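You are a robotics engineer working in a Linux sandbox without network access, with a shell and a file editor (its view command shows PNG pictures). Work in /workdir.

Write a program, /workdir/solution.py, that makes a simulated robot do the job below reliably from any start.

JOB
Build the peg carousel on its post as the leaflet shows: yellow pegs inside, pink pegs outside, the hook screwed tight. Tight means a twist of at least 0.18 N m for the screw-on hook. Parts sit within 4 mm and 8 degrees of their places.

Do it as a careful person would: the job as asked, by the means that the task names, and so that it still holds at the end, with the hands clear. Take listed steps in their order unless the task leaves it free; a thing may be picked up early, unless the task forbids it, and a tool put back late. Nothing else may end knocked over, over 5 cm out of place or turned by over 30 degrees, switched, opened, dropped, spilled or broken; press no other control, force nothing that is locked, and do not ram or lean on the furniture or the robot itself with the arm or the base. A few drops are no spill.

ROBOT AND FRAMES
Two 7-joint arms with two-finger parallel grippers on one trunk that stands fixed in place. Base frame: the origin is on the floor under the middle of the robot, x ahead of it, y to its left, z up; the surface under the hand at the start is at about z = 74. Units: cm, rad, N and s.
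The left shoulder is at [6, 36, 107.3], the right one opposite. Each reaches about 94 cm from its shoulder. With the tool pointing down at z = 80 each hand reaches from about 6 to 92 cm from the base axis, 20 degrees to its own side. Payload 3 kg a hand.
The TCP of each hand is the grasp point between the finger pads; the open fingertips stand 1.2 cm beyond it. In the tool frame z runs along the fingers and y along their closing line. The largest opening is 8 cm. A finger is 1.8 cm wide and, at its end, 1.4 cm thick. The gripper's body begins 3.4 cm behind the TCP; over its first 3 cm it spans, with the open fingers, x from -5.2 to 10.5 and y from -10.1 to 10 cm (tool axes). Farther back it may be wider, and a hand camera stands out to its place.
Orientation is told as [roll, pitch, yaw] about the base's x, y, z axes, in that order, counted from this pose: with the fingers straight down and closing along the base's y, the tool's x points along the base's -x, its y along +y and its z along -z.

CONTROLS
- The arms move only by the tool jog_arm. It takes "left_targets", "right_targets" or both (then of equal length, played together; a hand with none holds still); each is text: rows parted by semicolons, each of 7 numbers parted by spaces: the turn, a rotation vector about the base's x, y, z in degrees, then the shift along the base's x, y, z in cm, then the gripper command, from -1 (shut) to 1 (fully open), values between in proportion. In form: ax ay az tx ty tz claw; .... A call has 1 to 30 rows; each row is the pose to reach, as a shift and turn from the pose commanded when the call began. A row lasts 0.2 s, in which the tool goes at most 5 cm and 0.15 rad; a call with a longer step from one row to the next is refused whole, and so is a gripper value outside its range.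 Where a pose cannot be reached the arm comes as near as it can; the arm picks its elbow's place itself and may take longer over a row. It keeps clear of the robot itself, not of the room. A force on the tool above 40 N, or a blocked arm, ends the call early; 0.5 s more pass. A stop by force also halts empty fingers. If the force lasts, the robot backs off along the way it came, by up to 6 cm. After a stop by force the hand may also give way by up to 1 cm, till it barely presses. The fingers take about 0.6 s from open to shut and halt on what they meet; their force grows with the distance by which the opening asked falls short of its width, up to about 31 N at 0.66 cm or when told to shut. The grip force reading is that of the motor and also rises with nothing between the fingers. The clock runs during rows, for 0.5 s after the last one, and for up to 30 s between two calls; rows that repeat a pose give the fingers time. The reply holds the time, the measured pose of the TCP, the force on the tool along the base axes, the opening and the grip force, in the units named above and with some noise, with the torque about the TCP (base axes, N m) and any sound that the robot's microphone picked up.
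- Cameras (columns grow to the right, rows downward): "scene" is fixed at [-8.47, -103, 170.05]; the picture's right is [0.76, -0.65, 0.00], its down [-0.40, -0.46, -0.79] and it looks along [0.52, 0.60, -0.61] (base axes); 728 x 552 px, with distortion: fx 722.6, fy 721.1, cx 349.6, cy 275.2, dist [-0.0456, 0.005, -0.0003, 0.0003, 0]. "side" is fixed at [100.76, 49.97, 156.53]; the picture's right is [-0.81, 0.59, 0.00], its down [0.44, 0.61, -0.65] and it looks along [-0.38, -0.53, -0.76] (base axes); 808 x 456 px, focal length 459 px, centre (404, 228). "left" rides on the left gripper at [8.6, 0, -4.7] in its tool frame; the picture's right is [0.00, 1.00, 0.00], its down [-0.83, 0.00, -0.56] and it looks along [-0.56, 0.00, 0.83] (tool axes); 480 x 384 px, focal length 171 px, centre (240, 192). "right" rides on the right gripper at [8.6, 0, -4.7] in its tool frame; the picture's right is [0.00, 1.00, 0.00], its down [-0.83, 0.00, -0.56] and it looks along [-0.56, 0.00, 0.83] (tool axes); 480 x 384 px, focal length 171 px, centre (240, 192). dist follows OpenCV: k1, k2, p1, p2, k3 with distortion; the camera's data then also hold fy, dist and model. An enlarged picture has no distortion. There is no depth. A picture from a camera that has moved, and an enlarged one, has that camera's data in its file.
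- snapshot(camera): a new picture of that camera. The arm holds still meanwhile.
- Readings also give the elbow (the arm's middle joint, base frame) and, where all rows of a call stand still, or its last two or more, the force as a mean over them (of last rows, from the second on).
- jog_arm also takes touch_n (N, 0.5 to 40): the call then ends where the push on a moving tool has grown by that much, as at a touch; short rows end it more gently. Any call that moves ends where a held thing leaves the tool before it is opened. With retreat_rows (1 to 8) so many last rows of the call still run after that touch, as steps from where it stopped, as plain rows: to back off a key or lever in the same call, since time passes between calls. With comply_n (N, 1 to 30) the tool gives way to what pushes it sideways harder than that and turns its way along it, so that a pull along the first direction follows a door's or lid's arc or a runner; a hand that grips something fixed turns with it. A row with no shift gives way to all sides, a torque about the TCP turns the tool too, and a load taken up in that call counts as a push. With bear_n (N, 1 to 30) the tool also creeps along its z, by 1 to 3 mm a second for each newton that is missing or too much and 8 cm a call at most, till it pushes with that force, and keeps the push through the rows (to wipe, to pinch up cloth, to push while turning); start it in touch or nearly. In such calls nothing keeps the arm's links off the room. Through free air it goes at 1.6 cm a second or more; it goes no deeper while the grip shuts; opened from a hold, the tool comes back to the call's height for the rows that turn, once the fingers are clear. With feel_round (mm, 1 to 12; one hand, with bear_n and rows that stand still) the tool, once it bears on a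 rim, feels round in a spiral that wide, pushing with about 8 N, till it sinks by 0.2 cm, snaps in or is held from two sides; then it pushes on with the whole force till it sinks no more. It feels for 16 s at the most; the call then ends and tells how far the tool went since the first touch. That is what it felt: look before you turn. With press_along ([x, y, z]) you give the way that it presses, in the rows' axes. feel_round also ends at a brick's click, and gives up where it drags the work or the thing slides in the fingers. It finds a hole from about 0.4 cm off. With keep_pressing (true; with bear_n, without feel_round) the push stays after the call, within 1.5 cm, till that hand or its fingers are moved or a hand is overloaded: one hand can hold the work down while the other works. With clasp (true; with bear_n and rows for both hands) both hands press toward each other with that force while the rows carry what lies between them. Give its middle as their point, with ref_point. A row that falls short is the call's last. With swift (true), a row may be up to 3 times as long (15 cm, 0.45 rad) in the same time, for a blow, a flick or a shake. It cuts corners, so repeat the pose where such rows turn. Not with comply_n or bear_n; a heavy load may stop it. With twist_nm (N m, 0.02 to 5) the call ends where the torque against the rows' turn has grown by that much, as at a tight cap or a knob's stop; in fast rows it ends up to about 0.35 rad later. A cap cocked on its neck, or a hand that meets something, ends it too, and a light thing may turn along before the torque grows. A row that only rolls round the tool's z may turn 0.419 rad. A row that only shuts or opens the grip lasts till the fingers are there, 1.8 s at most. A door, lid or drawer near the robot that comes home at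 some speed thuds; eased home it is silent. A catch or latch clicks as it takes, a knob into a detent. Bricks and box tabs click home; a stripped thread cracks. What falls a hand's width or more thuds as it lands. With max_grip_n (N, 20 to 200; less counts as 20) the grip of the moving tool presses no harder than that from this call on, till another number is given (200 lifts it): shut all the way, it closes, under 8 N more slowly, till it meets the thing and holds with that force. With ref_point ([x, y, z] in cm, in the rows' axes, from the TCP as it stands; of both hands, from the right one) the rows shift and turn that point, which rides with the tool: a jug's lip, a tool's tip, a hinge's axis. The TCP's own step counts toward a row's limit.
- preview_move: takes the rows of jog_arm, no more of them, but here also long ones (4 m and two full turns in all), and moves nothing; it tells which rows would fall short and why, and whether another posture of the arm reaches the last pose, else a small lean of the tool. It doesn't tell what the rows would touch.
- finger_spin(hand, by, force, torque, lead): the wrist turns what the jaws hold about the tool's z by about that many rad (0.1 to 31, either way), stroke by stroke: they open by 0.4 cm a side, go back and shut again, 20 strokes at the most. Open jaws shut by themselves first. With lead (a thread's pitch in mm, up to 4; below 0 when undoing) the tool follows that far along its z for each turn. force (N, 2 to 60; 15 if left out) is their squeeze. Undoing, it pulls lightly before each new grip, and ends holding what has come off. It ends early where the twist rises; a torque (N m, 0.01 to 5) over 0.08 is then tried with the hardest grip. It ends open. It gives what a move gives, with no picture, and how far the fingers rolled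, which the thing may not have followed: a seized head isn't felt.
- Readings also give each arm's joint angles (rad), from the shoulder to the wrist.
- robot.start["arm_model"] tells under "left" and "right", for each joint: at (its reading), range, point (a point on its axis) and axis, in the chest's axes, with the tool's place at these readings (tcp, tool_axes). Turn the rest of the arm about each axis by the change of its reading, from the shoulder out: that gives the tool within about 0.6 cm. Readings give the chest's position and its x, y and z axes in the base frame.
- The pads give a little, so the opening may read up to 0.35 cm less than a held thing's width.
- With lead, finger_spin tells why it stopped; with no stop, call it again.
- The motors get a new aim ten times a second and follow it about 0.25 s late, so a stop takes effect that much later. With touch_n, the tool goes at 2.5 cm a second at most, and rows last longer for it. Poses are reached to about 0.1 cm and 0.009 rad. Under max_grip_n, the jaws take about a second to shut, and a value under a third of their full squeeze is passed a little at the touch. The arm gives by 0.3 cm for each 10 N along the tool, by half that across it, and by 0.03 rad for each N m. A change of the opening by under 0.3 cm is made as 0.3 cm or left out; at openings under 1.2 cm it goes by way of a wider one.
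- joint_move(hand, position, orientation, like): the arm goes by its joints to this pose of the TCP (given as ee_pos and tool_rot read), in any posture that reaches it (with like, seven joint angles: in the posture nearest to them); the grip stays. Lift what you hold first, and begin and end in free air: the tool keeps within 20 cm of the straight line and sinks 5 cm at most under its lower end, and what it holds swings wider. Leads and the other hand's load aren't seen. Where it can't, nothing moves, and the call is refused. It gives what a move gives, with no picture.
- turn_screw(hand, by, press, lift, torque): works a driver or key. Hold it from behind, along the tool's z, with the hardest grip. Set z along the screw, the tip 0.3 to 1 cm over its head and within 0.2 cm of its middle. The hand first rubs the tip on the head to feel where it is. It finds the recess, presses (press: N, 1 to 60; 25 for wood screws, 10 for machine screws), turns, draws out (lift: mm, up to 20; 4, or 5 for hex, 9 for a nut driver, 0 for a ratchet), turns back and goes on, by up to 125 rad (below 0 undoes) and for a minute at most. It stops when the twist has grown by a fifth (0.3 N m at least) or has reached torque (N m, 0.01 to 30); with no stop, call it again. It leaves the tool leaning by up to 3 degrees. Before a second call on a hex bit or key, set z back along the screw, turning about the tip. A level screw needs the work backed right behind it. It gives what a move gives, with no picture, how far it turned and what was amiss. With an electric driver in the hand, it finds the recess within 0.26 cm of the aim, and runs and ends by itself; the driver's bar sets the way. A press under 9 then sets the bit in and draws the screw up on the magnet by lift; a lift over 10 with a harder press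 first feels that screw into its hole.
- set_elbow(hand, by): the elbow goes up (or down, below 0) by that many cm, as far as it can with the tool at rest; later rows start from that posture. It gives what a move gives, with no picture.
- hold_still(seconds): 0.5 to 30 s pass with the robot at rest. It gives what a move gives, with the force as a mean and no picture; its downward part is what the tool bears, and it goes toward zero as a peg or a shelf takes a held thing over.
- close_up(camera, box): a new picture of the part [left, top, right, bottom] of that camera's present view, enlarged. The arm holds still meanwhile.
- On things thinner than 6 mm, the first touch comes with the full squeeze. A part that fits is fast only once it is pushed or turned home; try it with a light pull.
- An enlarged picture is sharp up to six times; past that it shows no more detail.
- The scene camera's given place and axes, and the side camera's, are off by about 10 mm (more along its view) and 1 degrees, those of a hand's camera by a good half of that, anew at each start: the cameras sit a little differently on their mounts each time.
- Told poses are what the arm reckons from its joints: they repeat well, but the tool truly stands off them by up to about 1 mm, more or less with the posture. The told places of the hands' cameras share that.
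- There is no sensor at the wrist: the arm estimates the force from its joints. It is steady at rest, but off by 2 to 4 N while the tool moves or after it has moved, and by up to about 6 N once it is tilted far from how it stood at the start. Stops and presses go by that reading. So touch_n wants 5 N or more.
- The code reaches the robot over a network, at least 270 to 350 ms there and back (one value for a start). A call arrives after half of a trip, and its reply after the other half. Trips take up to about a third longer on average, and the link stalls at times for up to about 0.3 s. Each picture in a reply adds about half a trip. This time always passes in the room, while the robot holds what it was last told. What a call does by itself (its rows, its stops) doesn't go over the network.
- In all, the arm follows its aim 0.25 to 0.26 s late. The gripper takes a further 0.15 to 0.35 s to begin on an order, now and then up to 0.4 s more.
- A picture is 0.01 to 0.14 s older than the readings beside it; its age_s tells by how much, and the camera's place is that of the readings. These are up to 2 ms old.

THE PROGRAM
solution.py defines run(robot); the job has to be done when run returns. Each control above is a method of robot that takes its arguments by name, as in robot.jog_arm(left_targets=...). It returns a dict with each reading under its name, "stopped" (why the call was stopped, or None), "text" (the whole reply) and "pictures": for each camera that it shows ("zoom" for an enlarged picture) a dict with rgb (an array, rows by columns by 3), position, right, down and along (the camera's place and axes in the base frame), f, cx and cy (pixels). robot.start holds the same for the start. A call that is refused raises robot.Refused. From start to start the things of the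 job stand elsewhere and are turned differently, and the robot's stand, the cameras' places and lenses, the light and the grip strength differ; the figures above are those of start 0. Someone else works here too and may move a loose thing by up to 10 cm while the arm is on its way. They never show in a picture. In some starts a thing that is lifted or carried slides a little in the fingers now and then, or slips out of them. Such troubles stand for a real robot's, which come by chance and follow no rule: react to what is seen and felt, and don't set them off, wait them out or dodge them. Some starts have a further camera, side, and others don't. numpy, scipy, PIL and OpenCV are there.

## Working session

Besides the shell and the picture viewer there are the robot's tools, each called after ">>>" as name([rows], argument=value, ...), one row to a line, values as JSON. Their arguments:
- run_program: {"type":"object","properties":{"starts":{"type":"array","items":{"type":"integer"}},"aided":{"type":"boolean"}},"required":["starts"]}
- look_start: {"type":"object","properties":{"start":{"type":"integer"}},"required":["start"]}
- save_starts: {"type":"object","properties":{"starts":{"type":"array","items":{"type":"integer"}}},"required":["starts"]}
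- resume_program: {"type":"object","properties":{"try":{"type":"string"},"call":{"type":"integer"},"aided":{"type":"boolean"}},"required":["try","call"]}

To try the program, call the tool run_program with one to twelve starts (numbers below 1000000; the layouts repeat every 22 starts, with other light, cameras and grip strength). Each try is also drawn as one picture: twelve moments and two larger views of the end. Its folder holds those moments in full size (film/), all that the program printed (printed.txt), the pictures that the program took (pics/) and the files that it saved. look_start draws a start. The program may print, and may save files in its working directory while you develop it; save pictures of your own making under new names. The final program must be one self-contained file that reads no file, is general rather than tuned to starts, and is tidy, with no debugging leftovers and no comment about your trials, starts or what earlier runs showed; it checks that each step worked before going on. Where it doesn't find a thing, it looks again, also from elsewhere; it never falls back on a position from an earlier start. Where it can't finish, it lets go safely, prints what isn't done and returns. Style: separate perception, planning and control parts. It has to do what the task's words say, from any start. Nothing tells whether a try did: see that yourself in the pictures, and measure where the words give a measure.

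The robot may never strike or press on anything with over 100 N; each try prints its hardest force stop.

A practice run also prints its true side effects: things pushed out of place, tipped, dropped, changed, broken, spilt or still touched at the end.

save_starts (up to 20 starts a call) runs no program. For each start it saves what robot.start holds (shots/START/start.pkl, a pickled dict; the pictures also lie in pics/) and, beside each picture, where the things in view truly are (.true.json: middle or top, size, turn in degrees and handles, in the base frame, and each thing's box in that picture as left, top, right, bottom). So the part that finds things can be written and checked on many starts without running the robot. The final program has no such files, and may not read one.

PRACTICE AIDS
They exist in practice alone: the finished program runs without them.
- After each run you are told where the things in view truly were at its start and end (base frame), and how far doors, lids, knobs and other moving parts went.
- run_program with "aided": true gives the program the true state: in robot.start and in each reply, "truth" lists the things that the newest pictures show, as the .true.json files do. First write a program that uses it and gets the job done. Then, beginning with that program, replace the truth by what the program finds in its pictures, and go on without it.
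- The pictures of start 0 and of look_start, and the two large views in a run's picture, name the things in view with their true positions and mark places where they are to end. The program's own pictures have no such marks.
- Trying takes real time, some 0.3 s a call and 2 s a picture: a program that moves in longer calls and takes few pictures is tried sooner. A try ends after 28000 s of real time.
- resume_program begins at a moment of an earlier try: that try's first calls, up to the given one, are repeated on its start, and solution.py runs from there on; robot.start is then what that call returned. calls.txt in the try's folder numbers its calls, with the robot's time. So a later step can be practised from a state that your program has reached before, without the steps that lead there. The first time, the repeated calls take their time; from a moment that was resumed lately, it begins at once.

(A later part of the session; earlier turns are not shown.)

```bash
cd /workdir; sed -n 401,776p src/g_plan.py
```

```text
            passing = along(tools, Z * (fitting.entry + HOVER), (0, 0.3, 1))
            body = least(room.for_body(passing), len(tools))
            fingers = finger_clearance(tools, hold.site.width + LET_GO, room.fine)
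            costs = np.where((body > 0.7) & (fingers > 0.05), 0.3 * np.maximum(2.2 - body, 0) + lean + blind, np.inf)
            free = np.isfinite(costs)
            costs[free] += self.strain(hold.hand, tools[free], Z * (fitting.entry + HOVER + 6), room)
            best = {}
            for k in np.argsort(costs)[:(costs < 4).sum()]:
                carrier, place, number = options[k]
                if number not in best and (hold.part.shape is not HOOK or self.can_screw(hold.hand, tools[k])):
                    best[number] = Seat(carrier, place, tools[k], costs[k])
            return list(best.values())

        fitting, room = FITTINGS[hold.part.kind], self.room(hold.hand, hold.part)
        lean = angle_between(hold.grip[:3, 2], -Z)
        blind = 0.6 * (hold.part.shape is ARM and hold.grip[0, 0] > 0.5)
        if lean > fitting.lean or not self.scene.free_places(hold.part.kind):
            return []
        return self.remembered((hold.hand, hold.part.kind, *hold.grip.round(1).ravel()), work)

    def easiest(self, tools, opening, part):
        """A hand, and the one of these poses at a mounted part that it gets to best from above."""
        options = []
        for hand in HANDS:
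            room = self.room(hand, part)
            free = tools[(room.for_body(tools) > 0.7) & (finger_clearance(tools, opening, room.fine) > -0.2)]
            costs = self.strain(hand, free, LIFT, room) + 20 * (1 + free[:, 2, 2])
            options += [(cost, hand, tool) for cost, tool in zip(costs, free) if np.isfinite(cost)]
        return min(options, key=lambda option: option[0])[1:] if options else None

    def press(self, part, goal):
        """A hand, and the pose in which its shut fingers are on top of the part once that is home."""
        top = apply(goal, Z * (part.shape.corners[:, 2].max() + FINGER_REACH))
        tools = [downward(top, yaw_of(goal) + yaw, pitch) for yaw in all_round(4) for pitch in (0, -0.2, 0.2)]
        return self.easiest(np.array(tools), 0, part)

    def straddle(self, arm):
        """A hand, and the pose in which its open fingers are on either side of an arm's end once that is straight."""
        straight = self.scene.true_place(arm)
        end = apply(straight, (ARM_HOLES["pink"], 0, ARM_THICKNESS))
        tools = [downward(end, yaw_of(straight) + yaw, pitch) for yaw in (0, np.pi) for pitch in np.linspace(-0.6, 0.6, 7)]
        return self.easiest(np.array(tools), STRADDLE_OPENING, arm)

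    def can_screw(self, hand, tool):
        """Whether the wrist has a whole stroke clockwise left, and a little more."""
        chain = self.chains[hand]
        stroke = [pose(tool[:3, 3], rot(-Z * angle) @ tool[:3, :3]) for angle in np.linspace(0, STROKE + 0.3, 12)]
        postures = chain.follow(chain.best_postures(tool)[0][0], stroke)
        return postures is not None and abs(np.ptp(postures[:, 6]) - STROKE - 0.3) < 0.4

    def screwing_grips(self, hook, hands=HANDS):
        """Hands and tool poses on the top of the mounted hook's ring, the easiest first."""
        top = self.scene.the("hub").at[:3, 3] * (1, 1, 0) + Z * (hook.at[2, 3] + HOOK_TOP - 0.4)
        tools = np.array([downward(top, yaw_of(hook.at) + angle) for angle in (0, np.pi)])
        options = [(cost, hand, tool) for hand in hands
                   for tool, cost in zip(tools, self.strain(hand, tools, Z * 6, self.room(hand, hook))) if np.isfinite(cost)]
        return [option[1:] for option in sorted(options, key=lambda option: option[0])]

    # Handing over

    def mounting_holds(self, hand, part):
        """Holds in which the hand could mount the part, with their costs."""
        def work():
            grips = grips_on(part.shape, np.eye(4), -PEG_HEAD if part.shape is PEG else -0.2, [np.pi / 2])
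            holds = [(grip.cost, Hold(hand, part, grip.site, grip.tool)) for grip in grips]
            return [(cost + self.seats(hold)[0].cost, hold) for cost, hold in holds if self.seats(hold)]

        return self.remembered((hand, part.kind), work)

    def takeovers(self, hold):
        """Holds in which the other hand can take the part out of this one and mount it, with their costs."""
        return self.remembered((hold.hand, hold.part.kind, "takeovers", *hold.grip.round(1).ravel()),
                               lambda: beside(hold, all_spins(self.mounting_holds(OTHER[hold.hand], hold.part), 24)))

    def side_takeovers(self, hold):
        """Holds in which the other hand can take the part out of this one as if it lay on the table."""
        rest = kinds()[hold.part.kind].usual[0]
        holds = [(grip.cost, Hold(OTHER[hold.hand], hold.part, grip.site, inverse(rest) @ grip.tool))
                 for grip in grips_on(hold.part.shape, rest, TABLE - 2) if grip.cost < 1]
        return beside(hold, all_spins(holds, 12))

    def relays(self, hold):
        """Such holds from which this hand can take the part back and mount it."""
        def work():
            options = self.side_takeovers(hold)[:40] if self.mounting_holds(hold.hand, hold.part) else []
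            good = ((cost + self.takeovers(other)[0][0], other) for cost, other in options if self.takeovers(other))
            return sorted(itertools.islice(good, 4), key=lambda option: option[0])

        return self.remembered((hold.hand, hold.part.kind, "relays", *hold.grip.round(1).ravel()), work)

    def meeting(self, hold, other):
        """A pose of the part, low over the table and away from its edges, at which both hands can be on it; and a cost."""
        sides = hold.grip[:3, 2] - other.grip[:3, 2]
        both = hold.grip[:3, 2] + other.grip[:3, 2] + 0.01 * hold.grip[:3, 0]
        middle = pose((hold.grip[:3, 3] + other.grip[:3, 3]) / 2, frame(sides, both))
        toward = -np.pi / 2 if hold.hand == "left" else np.pi / 2
        turns = np.array([pose(axes=frame(heading(toward + swing), -Z) @ rot(Z * tilt)) @ inverse(middle)
                          for swing in (0, -0.45, 0.45, -0.9, 0.9) for tilt in all_round(16)])
        turns = turns[np.maximum((turns @ hold.grip)[:, 2, 2], (turns @ other.grip)[:, 2, 2]) < 0.1 - 0.4 * np.linalg.norm(both)]
        places = self.scene.table.places(5, 6)
        places = places[np.abs(places[:, 1]) < 42]
        places = (places + Z * (TABLE + np.array([9, 13, 18, 24, 30]))[:, None, None]).reshape(-1, 3)
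        reach = np.max([np.linalg.norm(places - chain.points[0], axis=1) for chain in self.chains.values()], axis=0)
        off_post = np.linalg.norm((places - self.scene.the("post").middle)[:, :2], axis=1)
        risks = 0.03 * (places[:, 2] - TABLE) + 0.08 * np.maximum(18 - self.scene.table.margin(places), 0) + 0.4 * (off_post < 19)
        risks += 0.03 * np.maximum(reach - 75, 0)
        best = (np.inf, None)
        for batch in np.array_split(np.argsort(risks)[:(reach < 98).sum()], 16):
            if len(batch) and len(turns) and risks[batch[0]] + 0.5 < best[0]:
                ats = along(np.tile(turns, (len(batch), 1, 1)), np.repeat(places[batch], len(turns), axis=0), [1])
                costs = self.meeting_costs(hold, other, ats) + np.repeat(risks[batch], len(turns))
                best = min(best, (costs.min(), ats[costs.argmin()]), key=lambda option: option[0])
        return best

    def meeting_costs(self, hold, other, ats):
        room = Room(self.things, self.wall, np.empty((0, 3)))
        costs = np.where(room.for_load(ats, hold.part.shape.core) > 3, 0.0, np.inf)
        for each, share in itertools.product((hold, other), (0, 1)):
            free = np.flatnonzero(np.isfinite(costs))
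            if len(free):
                tools = ats[free] @ each.grip @ pose(-Z * STAND_OFF * share)
                costs[free] += np.where(room.for_body(tools, False) > 2.5, 0, np.inf)
        for each in (hold, other):
            free = np.flatnonzero(np.isfinite(costs))
            tools = ats[free] @ each.grip
            costs[free] += self.strain(each.hand, tools, -STAND_OFF * tools[:, :3, 2], room)
        return costs

    def handover(self, hold, options):
        """For one of the (cost, hold) options: the other hand's hold, and the part's pose at the meeting."""
        for _, other in options[:4]:
            cost, at = self.meeting(hold, other)
            if cost < 6:
                return other, at
        return None

    def cost_to_mount(self, hold, handovers=1):
        """Directly, or else with up to so many handovers."""
        if self.seats(hold):
            return self.seats(hold)[0].cost
        extra = 0.0 if hold.part.shape.rolls else 2.0
        options = (handovers > 0 and self.takeovers(hold)) or (handovers > 1 and self.relays(hold))
        return options[0][0] + extra if options else np.inf

    def pick_to_mount(self, parts):
        """A pick of one of the parts from which it can be mounted, with as few handovers as may be."""
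        picks = (self.best_pick(parts, lambda hold: self.cost_to_mount(hold, handovers))
                 for handovers in range(parts[0].shape.rolls, 3))
        return next(filter(None, picks), None)

    # Moving things aside

    def when_finished(self, things):
        """A planner for these things with the whole carousel standing among them."""
        fixed = [thing for thing in things if thing.state != "mounted"]
        return self.among([*fixed, Thing("carousel", FINISHED_CAROUSEL, self.scene.the("post").at)])

    def easy_picks(self, part):
        return (pick for grade in (0, 1) for pick in self.graded_picks(part, grade) if pick.way[2] == LIFT[2] and pick.cost < 1.6)

    def off_post(self, part):
        return np.linalg.norm((part.skin() - self.scene.the("post").middle)[:, :2], axis=1).min()

    def would_be_trapped(self):
        """The loose parts that the finished carousel would keep the hands from."""
        parts = self.scene.loose_parts()
        later = self.when_finished([thing for thing in self.things if thing not in parts])
        return [part for part in sorted(parts, key=self.off_post) if part.shape is not HUB
                and (self.off_post(part) < 15 or self.off_post(part) < 27 and not any(later.easy_picks(part)))]

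    def cost_to_lay(self, hold):
        """A small cost for the hand that the part is best not left with."""
        return 0.5 * (hold.hand != ("left" if hold.part.shape.rolls else "right"))

    def blocker(self, parts):
        """A pick of a loose part that keeps the hands from one of these."""
        for part in parts:
            gaps = {other: other.distance(part.skin()).min() for other in near(part, self.scene.loose_parts(), 10)}
            close = [other for other in sorted(gaps, key=gaps.get) if gaps[other] < (10 if other.middle[2] > TABLE + 2 else 3.5)]
            for count in range(1, len(close) + 1):
                freed = self.among([thing for thing in self.things if thing not in close[:count]]).best_pick([part])
                if freed and freed.cost < AWKWARD:
                    pick = self.best_pick([other for other in close[count - 1::-1] if len(other.lay_at) < 4])
                    if pick:
                        return pick
                    break
        return None

    def effort(self, hand, places):
        """A cost for how far out or close in these places are for a hand."""
        far = np.linalg.norm((places - self.chains[hand].points[0])[..., :2], axis=-1)
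        return np.maximum(far - 64, 0) ** 2 / 200 + np.maximum(34 - far, 0) ** 2 / 50

    def confinement(self, places, round_post=27):
        """A cost for how near these places are to tall things, to the post and to the table's edge."""
        tall = np.min([thing.distance(places) for thing in self.things if thing.middle[2] > TABLE + 2.2], axis=0)
        off_post = np.linalg.norm((places - self.scene.the("post").middle)[:, :2], axis=1)
        return (0.1 * np.maximum(10 - tall, 0) + 0.05 * np.maximum(round_post - off_post, 0)
                + 0.05 * np.maximum(12 - self.scene.table.margin(places), 0))

    def laying(self, hold):
        """A pose to let go of the part in, on the table at the origin, in which the hand stands most upright."""
        kind = kinds()[hold.part.kind]
        if kind.shape is PEG:
            slants = [(twisted(kind.usual[0], np.r_[0, 0, 0, Y * tilt], Z * TABLE), cost)
                      for tilt, cost in ((0, 0), (0.25, 0.06), (-0.25, 0.06), (0.5, 0.17), (-0.5, 0.17))]
            options = [(shifted(at, Z * (TABLE - lowest(at[None], PEG.corners)[0])) @ turn(Z * spin), cost)
                       for at, cost in slants for spin in all_round(24)]
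        else:
            options = [(rest, cost) for rests, cost in ((kind.usual, 0), (kind.rare, 0.4)) for rest in rests]
        return min(options, key=lambda option: (option[0] @ hold.grip)[2, 2] + option[1])[0]

    def takers(self, part):
        """For each hand, the share of the free places that a part of this kind can get to once that hand picks it up."""
        counts = {}
        for hand in HANDS:
            mounter = OTHER[hand] if part.shape.rolls else hand
            if self.scene.free_places(part.kind):
                counts[hand] = max((len(self.seats(hold)) for _, hold in self.mounting_holds(mounter, part)), default=0)
            else:
                counts[hand] = np.linalg.norm(self.chains[mounter].points[0] - self.scene.the("post").middle) ** -3
        return {hand: count / max(*counts.values(), 1e-9) for hand, count in counts.items()}

    def spot(self, hold):
        """A pick in reverse: where to lay the part so that it is out of the way and easy to go on with."""
        hand, part, scene = hold.hand, hold.part, self.scene
        places = scene.open_places(2.5, 4) + Z * (TABLE + 1)
        places = places[self.effort(hand, places) < 1.7]
        later = np.min([self.effort(each, places) + 2 * (1 - share) for each, share in self.takers(part).items()], axis=0)
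        costs = 0.5 * self.effort(hand, places) + np.minimum(later, 3) + self.confinement(places)
        costs += 0.008 * np.linalg.norm(places - self.rig.tool(hand)[:3, 3], axis=1)
        costs += sum(np.linalg.norm(places - before, axis=1) < 7 for before in part.lay_at)
        turns = np.array([turn(Z * yaw) for yaw in all_round(12)]) @ self.laying(hold)
        outlines = places[:, None, None] * (1, 1, 0) + np.array([apply(at, part.shape.core[:10]) for at in turns])
        free = self.room(hand).tree.query(outlines, distance_upper_bound=5)[0].min(2)
        off_post = np.linalg.norm((outlines - scene.the("post").middle)[..., :2], axis=3).min(2)
        costs = costs[:, None] + 0.3 * np.maximum(4 - free, 0)
        costs[(free < 1.6) | (off_post < 17.5) | (scene.table.margin(outlines).min(2) < 2.5)] = np.inf
        fallback = None
        for _ in range(16 if turns[0, 2, :3] @ hold.grip[:3, 2] < -0.4 else 0):
            best = costs.min(1).argmin()
            ats = [shifted(at, places[best] * (1, 1, 0)) for at in turns]
            for lay in self.lays(hold, ats, costs[best] - costs.min())[:3] if np.isfinite(costs.min()) else ():
                fallback = fallback or lay
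                if self.can_go_on(part.moved(lay.tool @ inverse(hold.grip))):
                    return lay
            costs[np.linalg.norm(places - places[best], axis=1) < 5] += 0.7
        return fallback

    def lays(self, hold, ats, costs):
        """The ways to lay the part down at these poses, the best first."""
        tools, room = np.array(ats) @ hold.grip, self.room(hold.hand)
        opening = min(hold.site.width + LET_GO, MAX_OPENING)
        tools[:, 2, 3] = np.maximum(tools[:, 2, 3] + 0.05, TABLE + 0.15 + fingertip_depth(tools, opening))
        body = least(room.for_body(along(tools, LIFT, (0, 0.3, 1))), len(tools))
        fingers = finger_clearance(tools, opening, room.fine)
        costs = costs + self.strain(hold.hand, tools, LIFT, room)
        costs += 0.3 * np.maximum(2.5 - body, 0) + 0.5 * np.maximum(1.5 - fingers, 0)
        return [Pick(hold, tools[k], opening, LIFT, costs[k]) for k in np.argsort(costs)
                if costs[k] < 3.5 and min(body[k], fingers[k]) > 0.6]

    def can_go_on(self, part):
        """Whether a part that lies so can be mounted, or, before its turn, be picked up beside the finished carousel."""
        if self.scene.free_places(part.kind):
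            return self.best_pick([part], self.cost_to_mount, (0, 1)) is not None
        later, takers = self.remembered("later", lambda: self.when_finished(self.things)), self.takers(part)
        return any(takers[pick.hold.hand] > 0.5 for pick in later.easy_picks(part))

    # Pushing

    def stuck_parts(self):
        """The loose parts that no hand could pick up well, even with the others out of the way."""
        def work():
            bare = self.among([thing for thing in self.things if thing not in parts])
            picks = {part: bare.best_pick([part]) for part in parts}
            return [part for part, pick in picks.items() if pick is None or pick.cost > AWKWARD]

        parts = self.scene.loose_parts()
        return self.remembered("stuck", work)

    def exposure(self, place):
        """A cost for how hard a part is to get at there."""
        round_post = 27 if self.scene.of("hub", "mounted") else 0
        return 2 * self.confinement(place[None], round_post)[0] + min(self.effort(hand, place) for hand in HANDS)

    def strokes(self, part):
        """Shifts that would take the part farther into the open, past the fixed things, each with a cost."""
        core, loose = apply(part.at, part.shape.core), self.scene.loose_parts()
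        fixed = [thing for thing in near(part, self.things, 20) if thing not in loose]
        touching = min([0.3, *(thing.distance(core).min() for thing in fixed)])
        for angle, length in itertools.product(yaw_of(self.scene.the("rack").at) + all_round(16), (3, 5, 8, 13, 19)):
            stroke = length * heading(angle)
            swept = np.vstack([core + share * stroke for share in np.linspace(0, 1, length)])
            cost = self.exposure(part.middle + stroke)
            if (cost < self.exposure(part.middle) + 0.2 and self.scene.table.margin(part.middle + stroke) > 9
                    and all(thing.distance(swept).min() > touching - 0.2 for thing in fixed)):
                shoved = sum(other.distance(swept).min() < 0.5 for other in near(part, loose, length))
                yield cost + 0.03 * length + 0.4 * shoved, stroke

    def shoves(self, part, radius):
        """Lines for a pusher of that radius, each as a cost, a start behind the part and a stroke; the best first."""
        low = part.skin()[part.skin()[:, 2] < TABLE + 2.4] - part.middle
        options = []
        for cost, stroke in self.remembered((part, "strokes"), lambda: list(self.strokes(part))):
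            ahead, aside, lines = unit(stroke), np.cross(Z, unit(stroke)), []
            for offset in np.arange(-3, 3.1, 0.3):
                off_line = np.abs(low @ aside - offset)
                if (off_line < 0.3).any():
                    back = (low[off_line < radius + 0.35] @ ahead).min() - radius - 0.55
                    run_up = (low[off_line < 0.65 * radius] @ ahead).min() - 0.7 * radius - back
                    start = (part.middle + back * ahead + offset * aside) * (1, 1, 0)
                    if self.room("left").fine_tree.query(start + Z * (TABLE + 0.8))[0] > 0.6 * radius + 0.3:
                        lines.append((cost + 0.5 * abs(offset) + 0.15 * run_up, start, stroke + run_up * ahead))
            options += sorted(lines, key=lambda line: line[0])[:2]
        return sorted(options, key=lambda option: option[0])

    def push(self, parts, pushers):
        """A way to shove one of the parts, which can't be gripped, out into the open."""
        for part in parts:
            best = None
            for cost, start, stroke in self.shoves(part, pushers[0].radius)[:40]:
                if best and best.cost < cost + 0.7:
                    break
                pushes = [push for pusher in pushers for push in self.pushes(pusher, part, start, stroke, cost)]
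                best = min([*pushes, *[best] * bool(best)], key=lambda push: push.cost, default=None)
            if best:
                return best
        return None

    def pushes(self, pusher, part, start, stroke, cost):
        """The turns in which a hand can set the pusher down at a place and take it along a stroke."""
        hand = pusher.hand
        room, fixed = self.room(hand), self.room(hand, *self.scene.loose_parts())
        tools, costs = self.remembered(pusher, lambda: pusher.turns(yaw_of(self.scene.the("rack").at)))
        tools = along(tools, start, [1])
        ways = np.where(tools[:, 2, 2:3] < -0.7, LIFT, -12 * tools[:, :3, 2])
        index = np.flatnonzero(self.within_reach(hand, tools) & self.within_reach(hand, along(tools, stroke, [1])))
        for ahead, thinning in ((0, 16), (1, 16), (0, 4), (1, 4)):
            if len(index):
                index = index[body_clearance(along(tools[index], stroke, [ahead]), room.rough[::thinning]) > 0.5]
        for ahead, up in ((0, 0), (1, 0), (0.5, 0), (0.25, 0), (0.75, 0), *itertools.product((0, 1), (0.15, 0.4, 1))):
            for free in (lambda at: (fixed if ahead else room).for_load(at, pusher.points, True) > 0.2,
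                         lambda at: room.for_body(at) > 0.5,
                         lambda at: finger_clearance(at, pusher.opening, fixed.fine) > 0.2):
                if len(index):
                    index = index[free(along(tools[index], ahead * stroke + up * ways[index], [1]))]
        index = index[np.argsort(costs[index])[:60]]
        ends = [self.strain(hand, along(tools[index], stroke, [ahead]), ways[index], room) for ahead in (0, 1)]
        return [Push(hand, part, tools[k], stroke, ways[k], cost + costs[k] + strain)
                for k, strain in zip(index, np.maximum(*ends)) if strain < 3]

    def head_hold(self, hand, peg):
        grip = grips_on(PEG, np.eye(4), -PEG_HEAD, [np.pi / 2])[0]
        return Hold(hand, peg, grip.site, grip.tool)

    def head_takeovers(self, hold):
        """Holds in which the other hand can take a peg out of this one to shove with it."""
        return beside(hold, all_spins([(0.0, self.head_hold(OTHER[hold.hand], hold.part))], 24))

    def borrowing(self, parts, pegs):
        """A pick of one of the pegs with which, perhaps after a handover, a hand can shove one of the parts."""
        def onward(hold):
            hand = hold.hand if hold.endways else OTHER[hold.hand]
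            push = self.remembered(("shove", hand), lambda: self.push(parts, [Pusher(hand, self.head_hold(hand, hold.part))]))
            options = push and ([(-1.0, hold)] if hold.endways else self.head_takeovers(hold))
            return push.cost + options[0][0] + 1 if options else np.inf

        return self.best_pick([peg for peg in pegs if peg not in parts], onward, (0, 1))

    def unhanging(self, parts, pegs):
        """A pick of the nearest of the hanging pegs, if without these one of the parts could be gripped or shoved."""
        bare = self.among([thing for thing in self.things if thing not in pegs])
        for part in parts if pegs else ():
            if bare.best_pick([part]) or bare.push([part], [Pusher(hand, self.head_hold(hand, pegs[0])) for hand in HANDS]):
                return self.best_pick([min(pegs, key=lambda peg: np.linalg.norm(peg.middle - part.middle))])
        return None
```

```bash
cd /workdir; cat src/h_control.py src/j_job.py
```

```text
# ======================================================================================================================
# Control: the calls to the robot
# ======================================================================================================================

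class Trouble(Exception):
    """A step went wrong; it may be tried again."""


class Rig:
    """The robot's controls, in terms of poses."""

    def __init__(self, robot):
        self.robot = robot
        self.reading = robot.start
        chest = pose(self.reading["chest position"], np.transpose(self.reading["chest axes"]))
        self.chains = {hand: Chain(self.reading["arm_model"][hand], chest) for hand in HANDS}
        self.cameras = {hand: Camera() for hand in HANDS}
        self.claws = {hand: self.claw_for(self.opening(hand)) for hand in HANDS}

    @staticmethod
    def claw_for(opening):
        return float(np.clip(2 * opening / MAX_OPENING - 1, -1, 1))

    def tool(self, hand):
        axes = Rotation.from_euler("xyz", self.reading[f"{hand}_tool_rot"]).as_matrix() @ FINGERS_DOWN
        return pose(self.reading[f"{hand}_ee_pos"], axes)

    def joints(self, hand):
        return np.array(self.reading[f"{hand}_joint angles"])

    def opening(self, hand):
        return self.reading[f"{hand}_opening"]

    def force(self, hand):
        return np.array(self.reading[f"{hand}_wrist_force"])

    def twist(self, hand):
        """The torque against a clockwise turn, taken at rest."""
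        self.call("hold_still", seconds=0.5)
        return self.reading[f"{hand}_ft_torque"][2]

    def gripper(self, hand, with_camera=True):
        return Thing("gripper", gripper_shape(self.opening(hand), with_camera), self.tool(hand))

    @property
    def stopped(self):
        return self.reading["stopped"]

    def call(self, name, **given):
        try:
            self.reading = getattr(self.robot, name)(**given)
        except self.robot.Refused as refusal:
            raise Trouble(f"{name} was refused: {refusal}") from None

    def rows(self, hand, path):
        start, turns = self.tool(hand), [np.zeros(3)]
        for at in path:
            short = rotvec(at[:3, :3] @ start[:3, :3].T)
            turns.append(min(short, short - 2 * np.pi * unit(short), key=lambda way: np.linalg.norm(way - turns[-1])))
        return [(*np.degrees(way), *(at[:3, 3] - start[:3, 3]), self.claws[hand]) for way, at in zip(turns[1:], path)]

    @staticmethod
    def targets(hand, rows):
        return {f"{hand}_targets": "; ".join(" ".join(f"{value:.3f}" for value in row) for row in rows)}

    def jog(self, hand, rows, **options):
        self.call("jog_arm", **self.targets(hand, rows), **options)

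    def reached(self, hand, target):
        far, angle = gap(self.tool(hand), target)
        return not self.stopped and far < 0.5 and angle < 0.04

    def can_glide(self, hand, path):
        """Whether the arm can follow these poses from its present posture."""
        some = path[np.unique(np.linspace(0, len(path) - 1, 20).astype(int))]
        return "short" not in self.robot.preview_move(**self.targets(hand, self.rows(hand, some)))["text"]

    def glide(self, hand, *targets, step=3.5, swing=0.13, **options):
        """Straight on through these tool poses. Tells whether the tool got to the last one."""
        path = evenly(steps_through([self.tool(hand), *targets], step / 4, swing / 4), self.tool(hand), step, swing)
        for first in range(0, len(path), 30):
            self.jog(hand, self.rows(hand, path[first:first + 30]), **options)
            if self.stopped:
                break
        return self.reached(hand, targets[-1])

    def swing(self, hand, target, posture):
        """By the joints to a tool pose. Tells whether the tool got there."""
        angles = Rotation.from_matrix(target[:3, :3] @ FINGERS_DOWN).as_euler("xyz")
        try:
            self.call("joint_move", hand=hand, position=target[:3, 3].tolist(), orientation=angles.tolist(),
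                      like=posture.tolist())
        except Trouble:
            return False
        return self.reached(hand, target)

    def follow(self, hand, route):
        """Along a route, by the joints where the arm can't glide along it. Tells whether the tool got to its end."""
        path, postures = route.path, route.postures
        if not (route.plain and self.can_glide(hand, path)):
            return all(self.swing(hand, path[k], postures[k]) for k in milestones(postures))
        if self.glide(hand, *path):
            self.mind_elbow(hand, postures[-1])
        return self.reached(hand, path[-1])

    def mind_elbow(self, hand, posture):
        """Raises the elbow if it has sunk away from where this posture has it."""
        now, planned = self.chains[hand].forward([self.joints(hand), posture])[1][:, 3]
        if np.linalg.norm(planned - now) > 6 and planned[2] > now[2] + 0.5:
            self.call("set_elbow", hand=hand, by=planned[2] - now[2])

    def set_opening(self, hand, opening):
        self.claws[hand] = self.claw_for(opening)
        self.jog(hand, [(0, 0, 0, 0, 0, 0, self.claws[hand])] * 2)

    def shut(self, hand):
        """Grips with full force and gives the opening that is left."""
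        self.set_opening(hand, 0)
        return self.opening(hand)

    def view(self, hand, point=None, radius=None):
        """A picture from the hand's camera: the whole view, or the ball of that radius round a point enlarged."""
        if point is None:
            picture = self.robot.snapshot(camera=hand)["pictures"][hand]
        else:
            picture = self.robot.close_up(camera=hand, box=self.zoom_box(hand, point, radius))["pictures"]["zoom"]
        return self.as_view(hand, picture)

    def as_view(self, hand, picture):
        return View(picture, self.cameras[hand], [self.gripper(hand, False), self.gripper(OTHER[hand])])

    def zoom_box(self, hand, point, radius):
        lens = self.robot.start["pictures"][hand]
        size = np.array(lens["rgb"].shape[1::-1])
        local = apply(inverse(self.tool(hand) @ CAMERA_MOUNT @ self.cameras[hand].correction), point)
        depth = max(local[2], 1.0)
        middle = local[:2] / depth * lens["f"] + (lens["cx"], lens["cy"])
        half = size / 2 * np.clip(2 * radius * lens["f"] * np.linalg.norm(local) / depth ** 2 / size[1], 1 / 6, 1)
        middle = np.clip(middle, half, size - half)
        return [int(round(value)) for value in (*(middle - half), *(middle + half))]


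# ======================================================================================================================
# The job
# ======================================================================================================================

class Job:
    """Does the leaflet's steps in their order, deciding each move from what is known just then."""
    STEPS = ("hub", "arm", "hook", "yellow peg", "pink peg")
    MOST_TROUBLES, MOST_MOVES, MOST_SHOVES = 15, 130, 20

    def __init__(self, robot):
        self.worker = Worker(robot)
        self.scene = self.worker.scene
        self.surveyed = self.tight = self.trued = self.checked = False
        self.purpose, self.given_up_on, self.shoves = "mount", [], 0

    def left(self, kind):
        return kinds()[kind].count - len(self.scene.of(kind, "mounted"))

    def step(self):
        """The kind of part whose turn it is."""
        return next((kind for kind in self.STEPS if self.left(kind)), None)

    def undone(self):
        """What remains to be done, in words."""
        words = [f"{self.left(kind)} x {kind} to mount" for kind in self.STEPS if self.left(kind)]
        return words + ["the hook to screw tight"] * (not self.tight) + ["the last check"] * (not self.checked)

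    def progress(self):
        return sum(thing.state == "mounted" for thing in self.scene.things) + self.surveyed + self.tight

    def do(self):
        """Goes on as long as there is progress to show for the moves made and the troubles met."""
        moves = troubles = farthest = 0
        while self.undone() and troubles < self.MOST_TROUBLES and moves < self.MOST_MOVES:
            try:
                self.next_move()
            except Exception as trouble:
                print(f"Trying again: {trouble}.")
                troubles += 1
            moves += 1
            if self.progress() > farthest:
                moves, troubles, self.shoves, farthest = 0, 0, 0, self.progress()
                self.worker.mishaps, self.worker.safe_height = [], TABLE

    def next_move(self):
        worker, scene = self.worker, self.scene
        self.tight = self.tight and not self.left("hook")
        if not self.surveyed:
            worker.survey()
            self.surveyed = True
        elif worker.hold and self.purpose != "shove":
            self.go_on(worker.hold)
        elif scene.missing() not in ([], self.given_up_on):
            worker.search()
            self.given_up_on = scene.missing()
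        elif worker.hold:
            self.shove_with(worker.hold)
        elif not self.left("hook") and not self.tight:
            worker.screw_hook()
            self.tight = True
        elif self.tight and not self.trued:
            self.trued = True
            worker.centre_hub()
        elif self.step():
            self.fetch(self.step())
        else:
            worker.true_up()
            self.checked = True

    def take(self, pick, purpose):
        """Makes the pick, if there is one, and tells whether there was."""
        if pick:
            self.purpose = purpose
            self.worker.pick(pick)
        return bool(pick)

    def borrow(self, plan):
        """Makes sure of the stuck parts, or picks up a peg that would help to shove them. Tells whether it did either."""
        for part in plan.stuck_parts():
            if not part.sure and self.shoves < self.MOST_SHOVES:
                self.shoves += 1
                self.worker.look_again(part)
                return True
        hanging = [part for part in self.scene.of(self.step(), "mounted") if part.shape is PEG]
        pegs = [part for part in self.scene.loose_parts() if part.shape is PEG] + hanging
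        stuck = plan.stuck_parts() if self.shoves < self.MOST_SHOVES else []
        pick = stuck and (plan.borrowing(stuck, pegs) or plan.unhanging(stuck, hanging))
        self.shoves += 2 * bool(pick)
        return self.take(pick, "shove")

    def shove(self, plan, parts, pushers):
        """Shoves one of the parts toward the open, if that can be done, and tells whether so."""
        push = self.shoves < self.MOST_SHOVES and plan.push(parts, pushers)
        if push:
            self.shoves += 1
            self.worker.push(push)
        return bool(push)

    def fetch(self, kind):
        """Picks up a part that the carousel would hem in, or else one to mount, or makes one of them free to pick up."""
        plan, parts = self.worker.planner(), self.scene.of(kind, "loose")
        if not parts:
            self.given_up_on = []
            raise Trouble(f"no {kind} is in sight")
        parts.sort(key=lambda part: np.linalg.norm(part.middle - self.scene.the("post").middle))
        if self.clear_ground(plan):
            return
        pick = plan.pick_to_mount(parts)
        if pick and pick.cost < AWKWARD:
            self.take(pick, "mount")
            return
        shift = plan.best_pick([part for part in parts if len(part.lay_at) < 4], plan.cost_to_lay)
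        if not (self.take(shift if shift and shift.cost < AWKWARD else plan.blocker(parts), "shift")
                or self.borrow(plan) or self.take(pick, "mount") or self.take(shift, "shift")
                or self.shove(plan, parts, [Pusher(hand) for hand in HANDS])):
            self.worker.forget(parts[0])
            raise Trouble(f"no {kind} can be gripped")

    def clear_ground(self, plan):
        """Makes a move toward getting the parts out of tight places while there is room. Tells whether there was any."""
        parts = [part for part in plan.would_be_trapped() if len(part.lay_at) < 4]
        if not parts and self.step() != "hub":
            return False
        pick, purpose = plan.best_pick(parts, plan.cost_to_lay), "mount" if "peg" in self.step() else "shift"
        return (pick and pick.cost < AWKWARD and self.take(pick, purpose) or self.take(plan.blocker(parts), "shift")
                or self.borrow(plan) or self.take(pick, purpose)
                or self.shove(plan, plan.stuck_parts(), [Pusher(hand) for hand in HANDS]))

    def shove_with(self, hold):
        """Gets the borrowed peg held by its head, and shoves with it for as long as that is of use."""
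        plan = self.worker.planner()
        handover = not (hold.endways or hold.unsure) and plan.handover(hold, plan.head_takeovers(hold))
        if handover:
            self.worker.hand_over(*handover)
        elif hold.unsure or not hold.endways or not self.shove(plan, plan.stuck_parts(), [Pusher(hold.hand, hold)]):
            self.purpose = "shift" if plan.would_be_trapped() else "mount"

    def go_on(self, hold):
        """Mounts the held part, or hands it to the hand that can, or lays it where it is better placed."""
        worker, plan = self.worker, self.worker.planner()
        if self.purpose == "mount" and hold.part.kind == self.step() and not hold.unsure:
            if plan.seats(hold):
                return worker.mount(plan.seats(hold)[0])
            handover = plan.handover(hold, plan.takeovers(hold)) or plan.handover(hold, plan.relays(hold))
            if handover:
                return worker.hand_over(*handover)
        lay = plan.spot(hold)
        if lay:
            return worker.put_down(lay)
        handover = plan.handover(hold, plan.side_takeovers(hold))
        if handover:
            return worker.hand_over(*handover)
        worker.lower_and_let_go()
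        raise Trouble(f"there was no better place to put the {hold.part.kind} down")

    def wind_up(self):
        """Puts down what is held and takes both hands away."""
        worker = self.worker
        self.purpose = "mount" if self.purpose == "shove" else "shift"
        for attempt in range(6):
            try:
                if worker.hold and attempt < 3:
                    self.go_on(worker.hold)
                elif worker.hold:
                    worker.lower_and_let_go()
                else:
                    for hand in sorted(HANDS, key=lambda hand: -gap(worker.rig.tool(hand), PARKED[hand])[0]):
                        worker.park(hand)
                    return
            except Exception as trouble:
                print(f"While winding up: {trouble}.")


def run(robot):
    job = Job(robot)
    job.do()
    job.wind_up()
    print(f"Not done: {', '.join(job.undone())}." if job.undone() else "The carousel is built.")
```

```bash
cd /workdir; sed -n 1,280p src/i_skills.py
```

```text
class Worker:
    """The robot's skills. Each checks its own outcome, and raises Trouble with the hand in free air if that is bad."""

    def __init__(self, robot):
        self.rig, self.scene = Rig(robot), Scene()
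        self.hold, self.last_seen, self.safe_height = None, None, TABLE
        self.mishaps, self.searched, self.vain_looks = [], [], []

    def planner(self):
        return Planner(self.rig, self.scene, self.mishaps)

    def mishap(self, hand, tool, words):
        """A Trouble to raise; later plans shun the tool pose at which it came about."""
        self.mishaps.append((hand, tool))
        return Trouble(words)

    def holds(self, hand):
        return self.hold is not None and self.hold.hand == hand

    # Moving

    def travel(self, hand, target, opening=None):
        """Through free air to a pose; an empty hand's jaws go to the opening on the way."""
        rig, opening = self.rig, None if self.holds(hand) else opening
        route = self.planner().route(hand, target, max(opening or 0, rig.opening(hand)), self.hold, self.safe_height)
        if route is None:
            self.draw_back(hand)
            raise self.mishap(hand, target, f"the {hand} hand has no free way")
        if opening:
            rig.claws[hand] = rig.claw_for(opening)
        arrived, bumped = rig.follow(hand, route), bool(rig.stopped)
        self.feel_hold()
        if not arrived:
            if bumped:
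                self.back_off(hand, route)
            raise self.mishap(hand, target, f"the {hand} hand {'met something' if bumped else 'fell short'} on its way")
        if opening and abs(rig.opening(hand) - opening) > 0.3:
            rig.set_opening(hand, opening)

    def back_off(self, hand, route):
        """After a bump: goes back a little along the route and then up, and travels higher from now on."""
        rig = self.rig
        tool = rig.tool(hand)
        behind = route.path[:1 + np.argmin([np.dot(gap(at, tool), (1, 10)) for at in route.path])]
        rig.glide(hand, *behind[::-1][:4], touch_n=15)
        rig.glide(hand, shifted(rig.tool(hand), Z * 4), touch_n=10)
        self.safe_height = max(self.safe_height, tool[2, 3]) + 8

    def draw_back(self, hand):
        """Raises the elbows, and feels its way a little up and toward the shoulder if the hand is down low."""
        for each in HANDS:
            self.rig.call("set_elbow", hand=each, by=15)
        tool = self.rig.tool(hand)
        homeward = unit(self.rig.chains[hand].points[0] - tool[:3, 3])
        if tool[2, 3] < TABLE + 28:
            self.rig.glide(hand, shifted(tool, 4 * unit(Z - tool[:3, 2] + 0.5 * homeward)), touch_n=8)

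    def park(self, hand):
        if gap(self.rig.tool(hand), PARKED[hand])[0] > 2:
            self.travel(hand, PARKED[hand])

    def go_to_work(self, hand, target, opening=None):
        self.park(OTHER[hand])
        self.travel(hand, target, opening)

    # Looking

    def view_past(self, hand, *zoom):
        """A picture in which a held part only stands in the way."""
        view = self.rig.view(hand, *zoom)
        view.blockers += [self.hold.part.moved(self.carried().at)] if self.hold else []
        return view

    def survey(self):
        """Finds the table and the fixtures from high up, and then the parts and the cameras' true places from nearer."""
        rig, scene = self.rig, self.scene
        views = [rig.as_view(hand, rig.robot.start["pictures"][hand]) for hand in HANDS]
        for stations in STATIONS:
            for hand in sorted(HANDS, key=lambda hand: -abs(rig.tool(OTHER[hand])[1, 3] - stations[hand][1, 3])):
                self.travel(hand, stations[hand])
            views += [rig.view(hand) for hand in HANDS]
            for view in views[-2:]:
                view.camera.grey = table_grey(view)
            scene.table = Table(views)
            scene.discover(views, scene.FIXTURES, 1)
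            if not scene.missing(scene.FIXTURES):
                break
        else:
            raise Trouble("the post, the rack and the leaflet can't all be found")
        post = scene.the("post")
        places, weights = scene.whereabouts(post.middle, 36)
        unseen = weights
        for hand in HANDS:
            earlier, unseen = [], np.maximum(unseen, 0.3 * weights)
            for _ in range(3):
                views.append(self.look_out([hand], places, unseen, earlier)[1])
                unseen = unseen * (1 - 0.75 * made_out(views[-1], places, scene.things))
        views.append(self.close_look(post, POST_SHOULDER + SPIGOT_LENGTH))
        scene.calibrate(views, list(rig.cameras.values()))
        scene.discover(views)
        self.searched = views
        for view in views:
            view.forget_workings()

    def look_out(self, hands, places, weights, earlier, zoom=()):
        """Takes one of the hands to where it sees much of the weighted places, and gives it with its picture."""
        lookout = self.planner().lookout(hands, places, weights, earlier, self.hold)
        if lookout is None:
            raise Trouble("there is no place to look from")
        hand, tool = lookout
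        self.go_to_work(hand, tool, MAX_OPENING)
        earlier.append(tool)
        return hand, self.view_past(hand, *zoom)

    def close_look(self, thing, height, radius=7.5, earlier=None):
        """An enlarged picture of a thing from above."""
        ring = thing.at[:3, 3] + Z * height + polygon(8) @ np.eye(2, 3) * 0.6 * radius
        return self.look_out(HANDS, ring, np.ones(8), [] if earlier is None else earlier, (thing.middle, radius))[1]

    def search(self):
        """Looks for what is missing, first where it was last seen and then ever farther round."""
        scene, views, earlier = self.scene, self.searched, []
        middle = scene.the("post").middle if self.last_seen is None else self.last_seen
        unseen = 1.0
        for spread in (12, 14, 18, 24, 30, 40, 50, 60, 70, 80) if not views else (80,) * 8:
            places, weights = scene.whereabouts(middle, spread)
            weights = weights * unseen * (0.001 + scene.suspicion(views, places) ** 2)
            views.append(self.look_out(HANDS, places, weights, earlier)[1])
            del earlier[:-1]
            scene.review(views[-1])
            scene.discover(views[-4:])
            scene.discover_aloft(views[-2:])
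            scene.discover_leaning(views[-3:])
            if not scene.missing():
                break
            unseen = unseen * (1 - 0.8 * made_out(views[-1], places, scene.things))
        else:
            scene.bar = PLAUSIBLE
        views.clear()

    def look_at(self, hand, part):
        """Sees exactly where a loose part lies, from the hand above it."""
        view = self.view_past(hand, part.middle, part.shape.radius + 3.5)
        if not self.scene.identify(part, view):
            self.forget(part)
            self.scene.review(self.view_past(hand))
            raise self.mishap(hand, self.rig.tool(hand), f"the {part.kind} isn't where it was")
        self.scene.review(view)

    def look_again(self, part, hands=HANDS):
        """The same from a lookout; after a failure, the next one is turned otherwise."""
        marks = apply(part.at, part.shape.core)
        self.look_at(self.look_out(hands, marks, np.ones(len(marks)), self.vain_looks)[0], part)
        self.vain_looks.clear()

    def forget(self, part):
        self.last_seen, self.searched = part.middle, []
        self.scene.forget(part)

    # Holding

    def carried(self):
        """The held part, at the pose that the tool gives it."""
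        hold = self.hold
        hold.part.at = self.rig.tool(hold.hand) @ inverse(hold.grip)
        return hold.part

    def feel_hold(self):
        """Gives the held part up for lost if the jaws have shut on nothing."""
        hold = self.hold
        if hold and self.rig.stopped:
            self.rig.call("hold_still", seconds=1)
        if hold and self.rig.opening(hold.hand) < 0.4:
            self.forget(self.carried())
            self.hold = None
            self.rig.set_opening(hold.hand, min(hold.site.width + LET_GO, MAX_OPENING))
            raise Trouble(f"the {hold.part.kind} isn't in the {hold.hand} hand")

    def view_hold(self, views=None):
        """Finds out how the part sits in the fingers. Tells whether it could be made out."""
        hold, part, tool = self.hold, self.carried(), self.rig.tool(self.hold.hand)
        seen = self.scene.see_in_hand(part, tool, views or [self.rig.view(hold.hand, part.middle, part.shape.radius + 2)])
        hold.grip = inverse(part.at) @ tool
        return seen

    def see_hold(self, views=None):
        """Makes sure of how the part sits in the fingers, and tells whether that is much as it was thought to."""
        self.feel_hold()
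        hold, part, before = self.hold, self.hold.part, self.carried().at
        if not self.view_hold(views):
            hold.unsure = True
            raise Trouble(f"the {part.kind} can't be made out in the {hold.hand} hand")
        far, angle = gap(spun(part.at, before) if hold.site.closing is None or part.shape is PEG else part.at, before)
        return far < 0.5 and angle < 0.15

    def let_go(self, way):
        """Opens the hand a little and draws it back."""
        hold, rig = self.hold, self.rig
        self.carried().state, self.hold = "loose", None
        rig.set_opening(hold.hand, min(rig.opening(hold.hand) + LET_GO, MAX_OPENING))
        rig.glide(hold.hand, shifted(rig.tool(hold.hand), 0.4 * way), touch_n=12)
        if not rig.stopped:
            rig.glide(hold.hand, shifted(rig.tool(hold.hand), 0.6 * way))

    def close_in(self, pick):
        """Takes the hand over the part, and sees how that lies. Gives the pick as it then has to be."""
        hand, part = pick.hold.hand, pick.hold.part
        for _ in range(3):
            hidden = self.planner().hidden(part, pick.hover) > HIDDEN
            if hidden:
                self.look_again(part, [hand])
            else:
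                self.go_to_work(hand, pick.hover, pick.opening)
                self.look_at(hand, part)
            planned, pick = pick, self.planner().repick(pick)
            if pick is None:
                raise self.mishap(hand, planned.tool, f"the {part.kind} can't be gripped as planned")
            if hidden:
                break
            if gap(pick.hover, planned.hover)[0] < 0.8 and abs(pick.opening - planned.opening) < 0.1:
                return pick
        self.go_to_work(hand, pick.hover, pick.opening)
        return pick

    def pick(self, pick):
        pick = self.close_in(pick)
        rig, hand, part = self.rig, pick.hold.hand, pick.hold.part
        rig.glide(hand, pick.hover, shifted(pick.tool, unit(pick.way) * 3.5))
        if not rig.glide(hand, pick.tool, touch_n=9) and gap(rig.tool(hand), pick.tool)[0] > 0.25:
            rig.glide(hand, pick.hover)
            self.scene.review(rig.view(hand))
            raise self.mishap(hand, pick.tool, f"the fingers met something on the way to the {part.kind}")
        if abs(rig.shut(hand) - pick.hold.site.width + 0.1) > 0.6:
            rig.set_opening(hand, pick.opening)
            rig.glide(hand, pick.hover)
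            self.scene.review(rig.view(hand))
            raise self.mishap(hand, pick.tool, f"the fingers missed the {part.kind}")
        self.hold, part.state = pick.hold, "held"
        part.lay_at.append(part.middle)
        rig.glide(hand, pick.hover)
        self.see_hold()

    def push(self, push):
        """With the held peg or the shut fingers, once a closer look bears the plan out."""
        rig, hand, part = self.rig, push.hand, push.part
        before = part.at
        self.look_again(part, [hand])
        far, angle = gap(spun(part.at, before) if part.shape.rolls else part.at, before)
        if far > 0.3 or angle > 0.1:
            return
        self.go_to_work(hand, shifted(push.tool, push.way))
        if self.hold and not self.see_hold():
            return
        if not self.hold:
            rig.shut(hand)
        rig.glide(hand, shifted(push.tool, unit(push.way) * 3.5))
        if rig.glide(hand, push.tool, touch_n=7):
            rig.glide(hand, shifted(push.tool, push.stroke), step=0.5, touch_n=8)
        moved = rig.tool(hand)[:3, 3] - push.tool[:3, 3]
        rig.glide(hand, shifted(rig.tool(hand), -0.15 * unit(push.stroke) + push.way))
        self.mishaps.append((hand, push.tool))
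        part.at = shifted(part.at, moved * (0.6, 0.6, 0))
        self.forget(part)

    def put_down(self, lay):
        rig, hand, part = self.rig, self.hold.hand, self.hold.part
        self.go_to_work(hand, lay.hover)
        if not self.hold.unsure and not self.see_hold():
            return
        rig.glide(hand, shifted(lay.tool, Z * 3.5))
        self.feel_hold()
        rig.glide(hand, lay.tool, touch_n=7)
        self.feel_hold()
        self.let_go(lay.way)
        if self.planner().hidden(part, rig.tool(hand)) > HIDDEN:
            self.look_again(part, [hand])
        else:
            self.look_at(hand, part)
```

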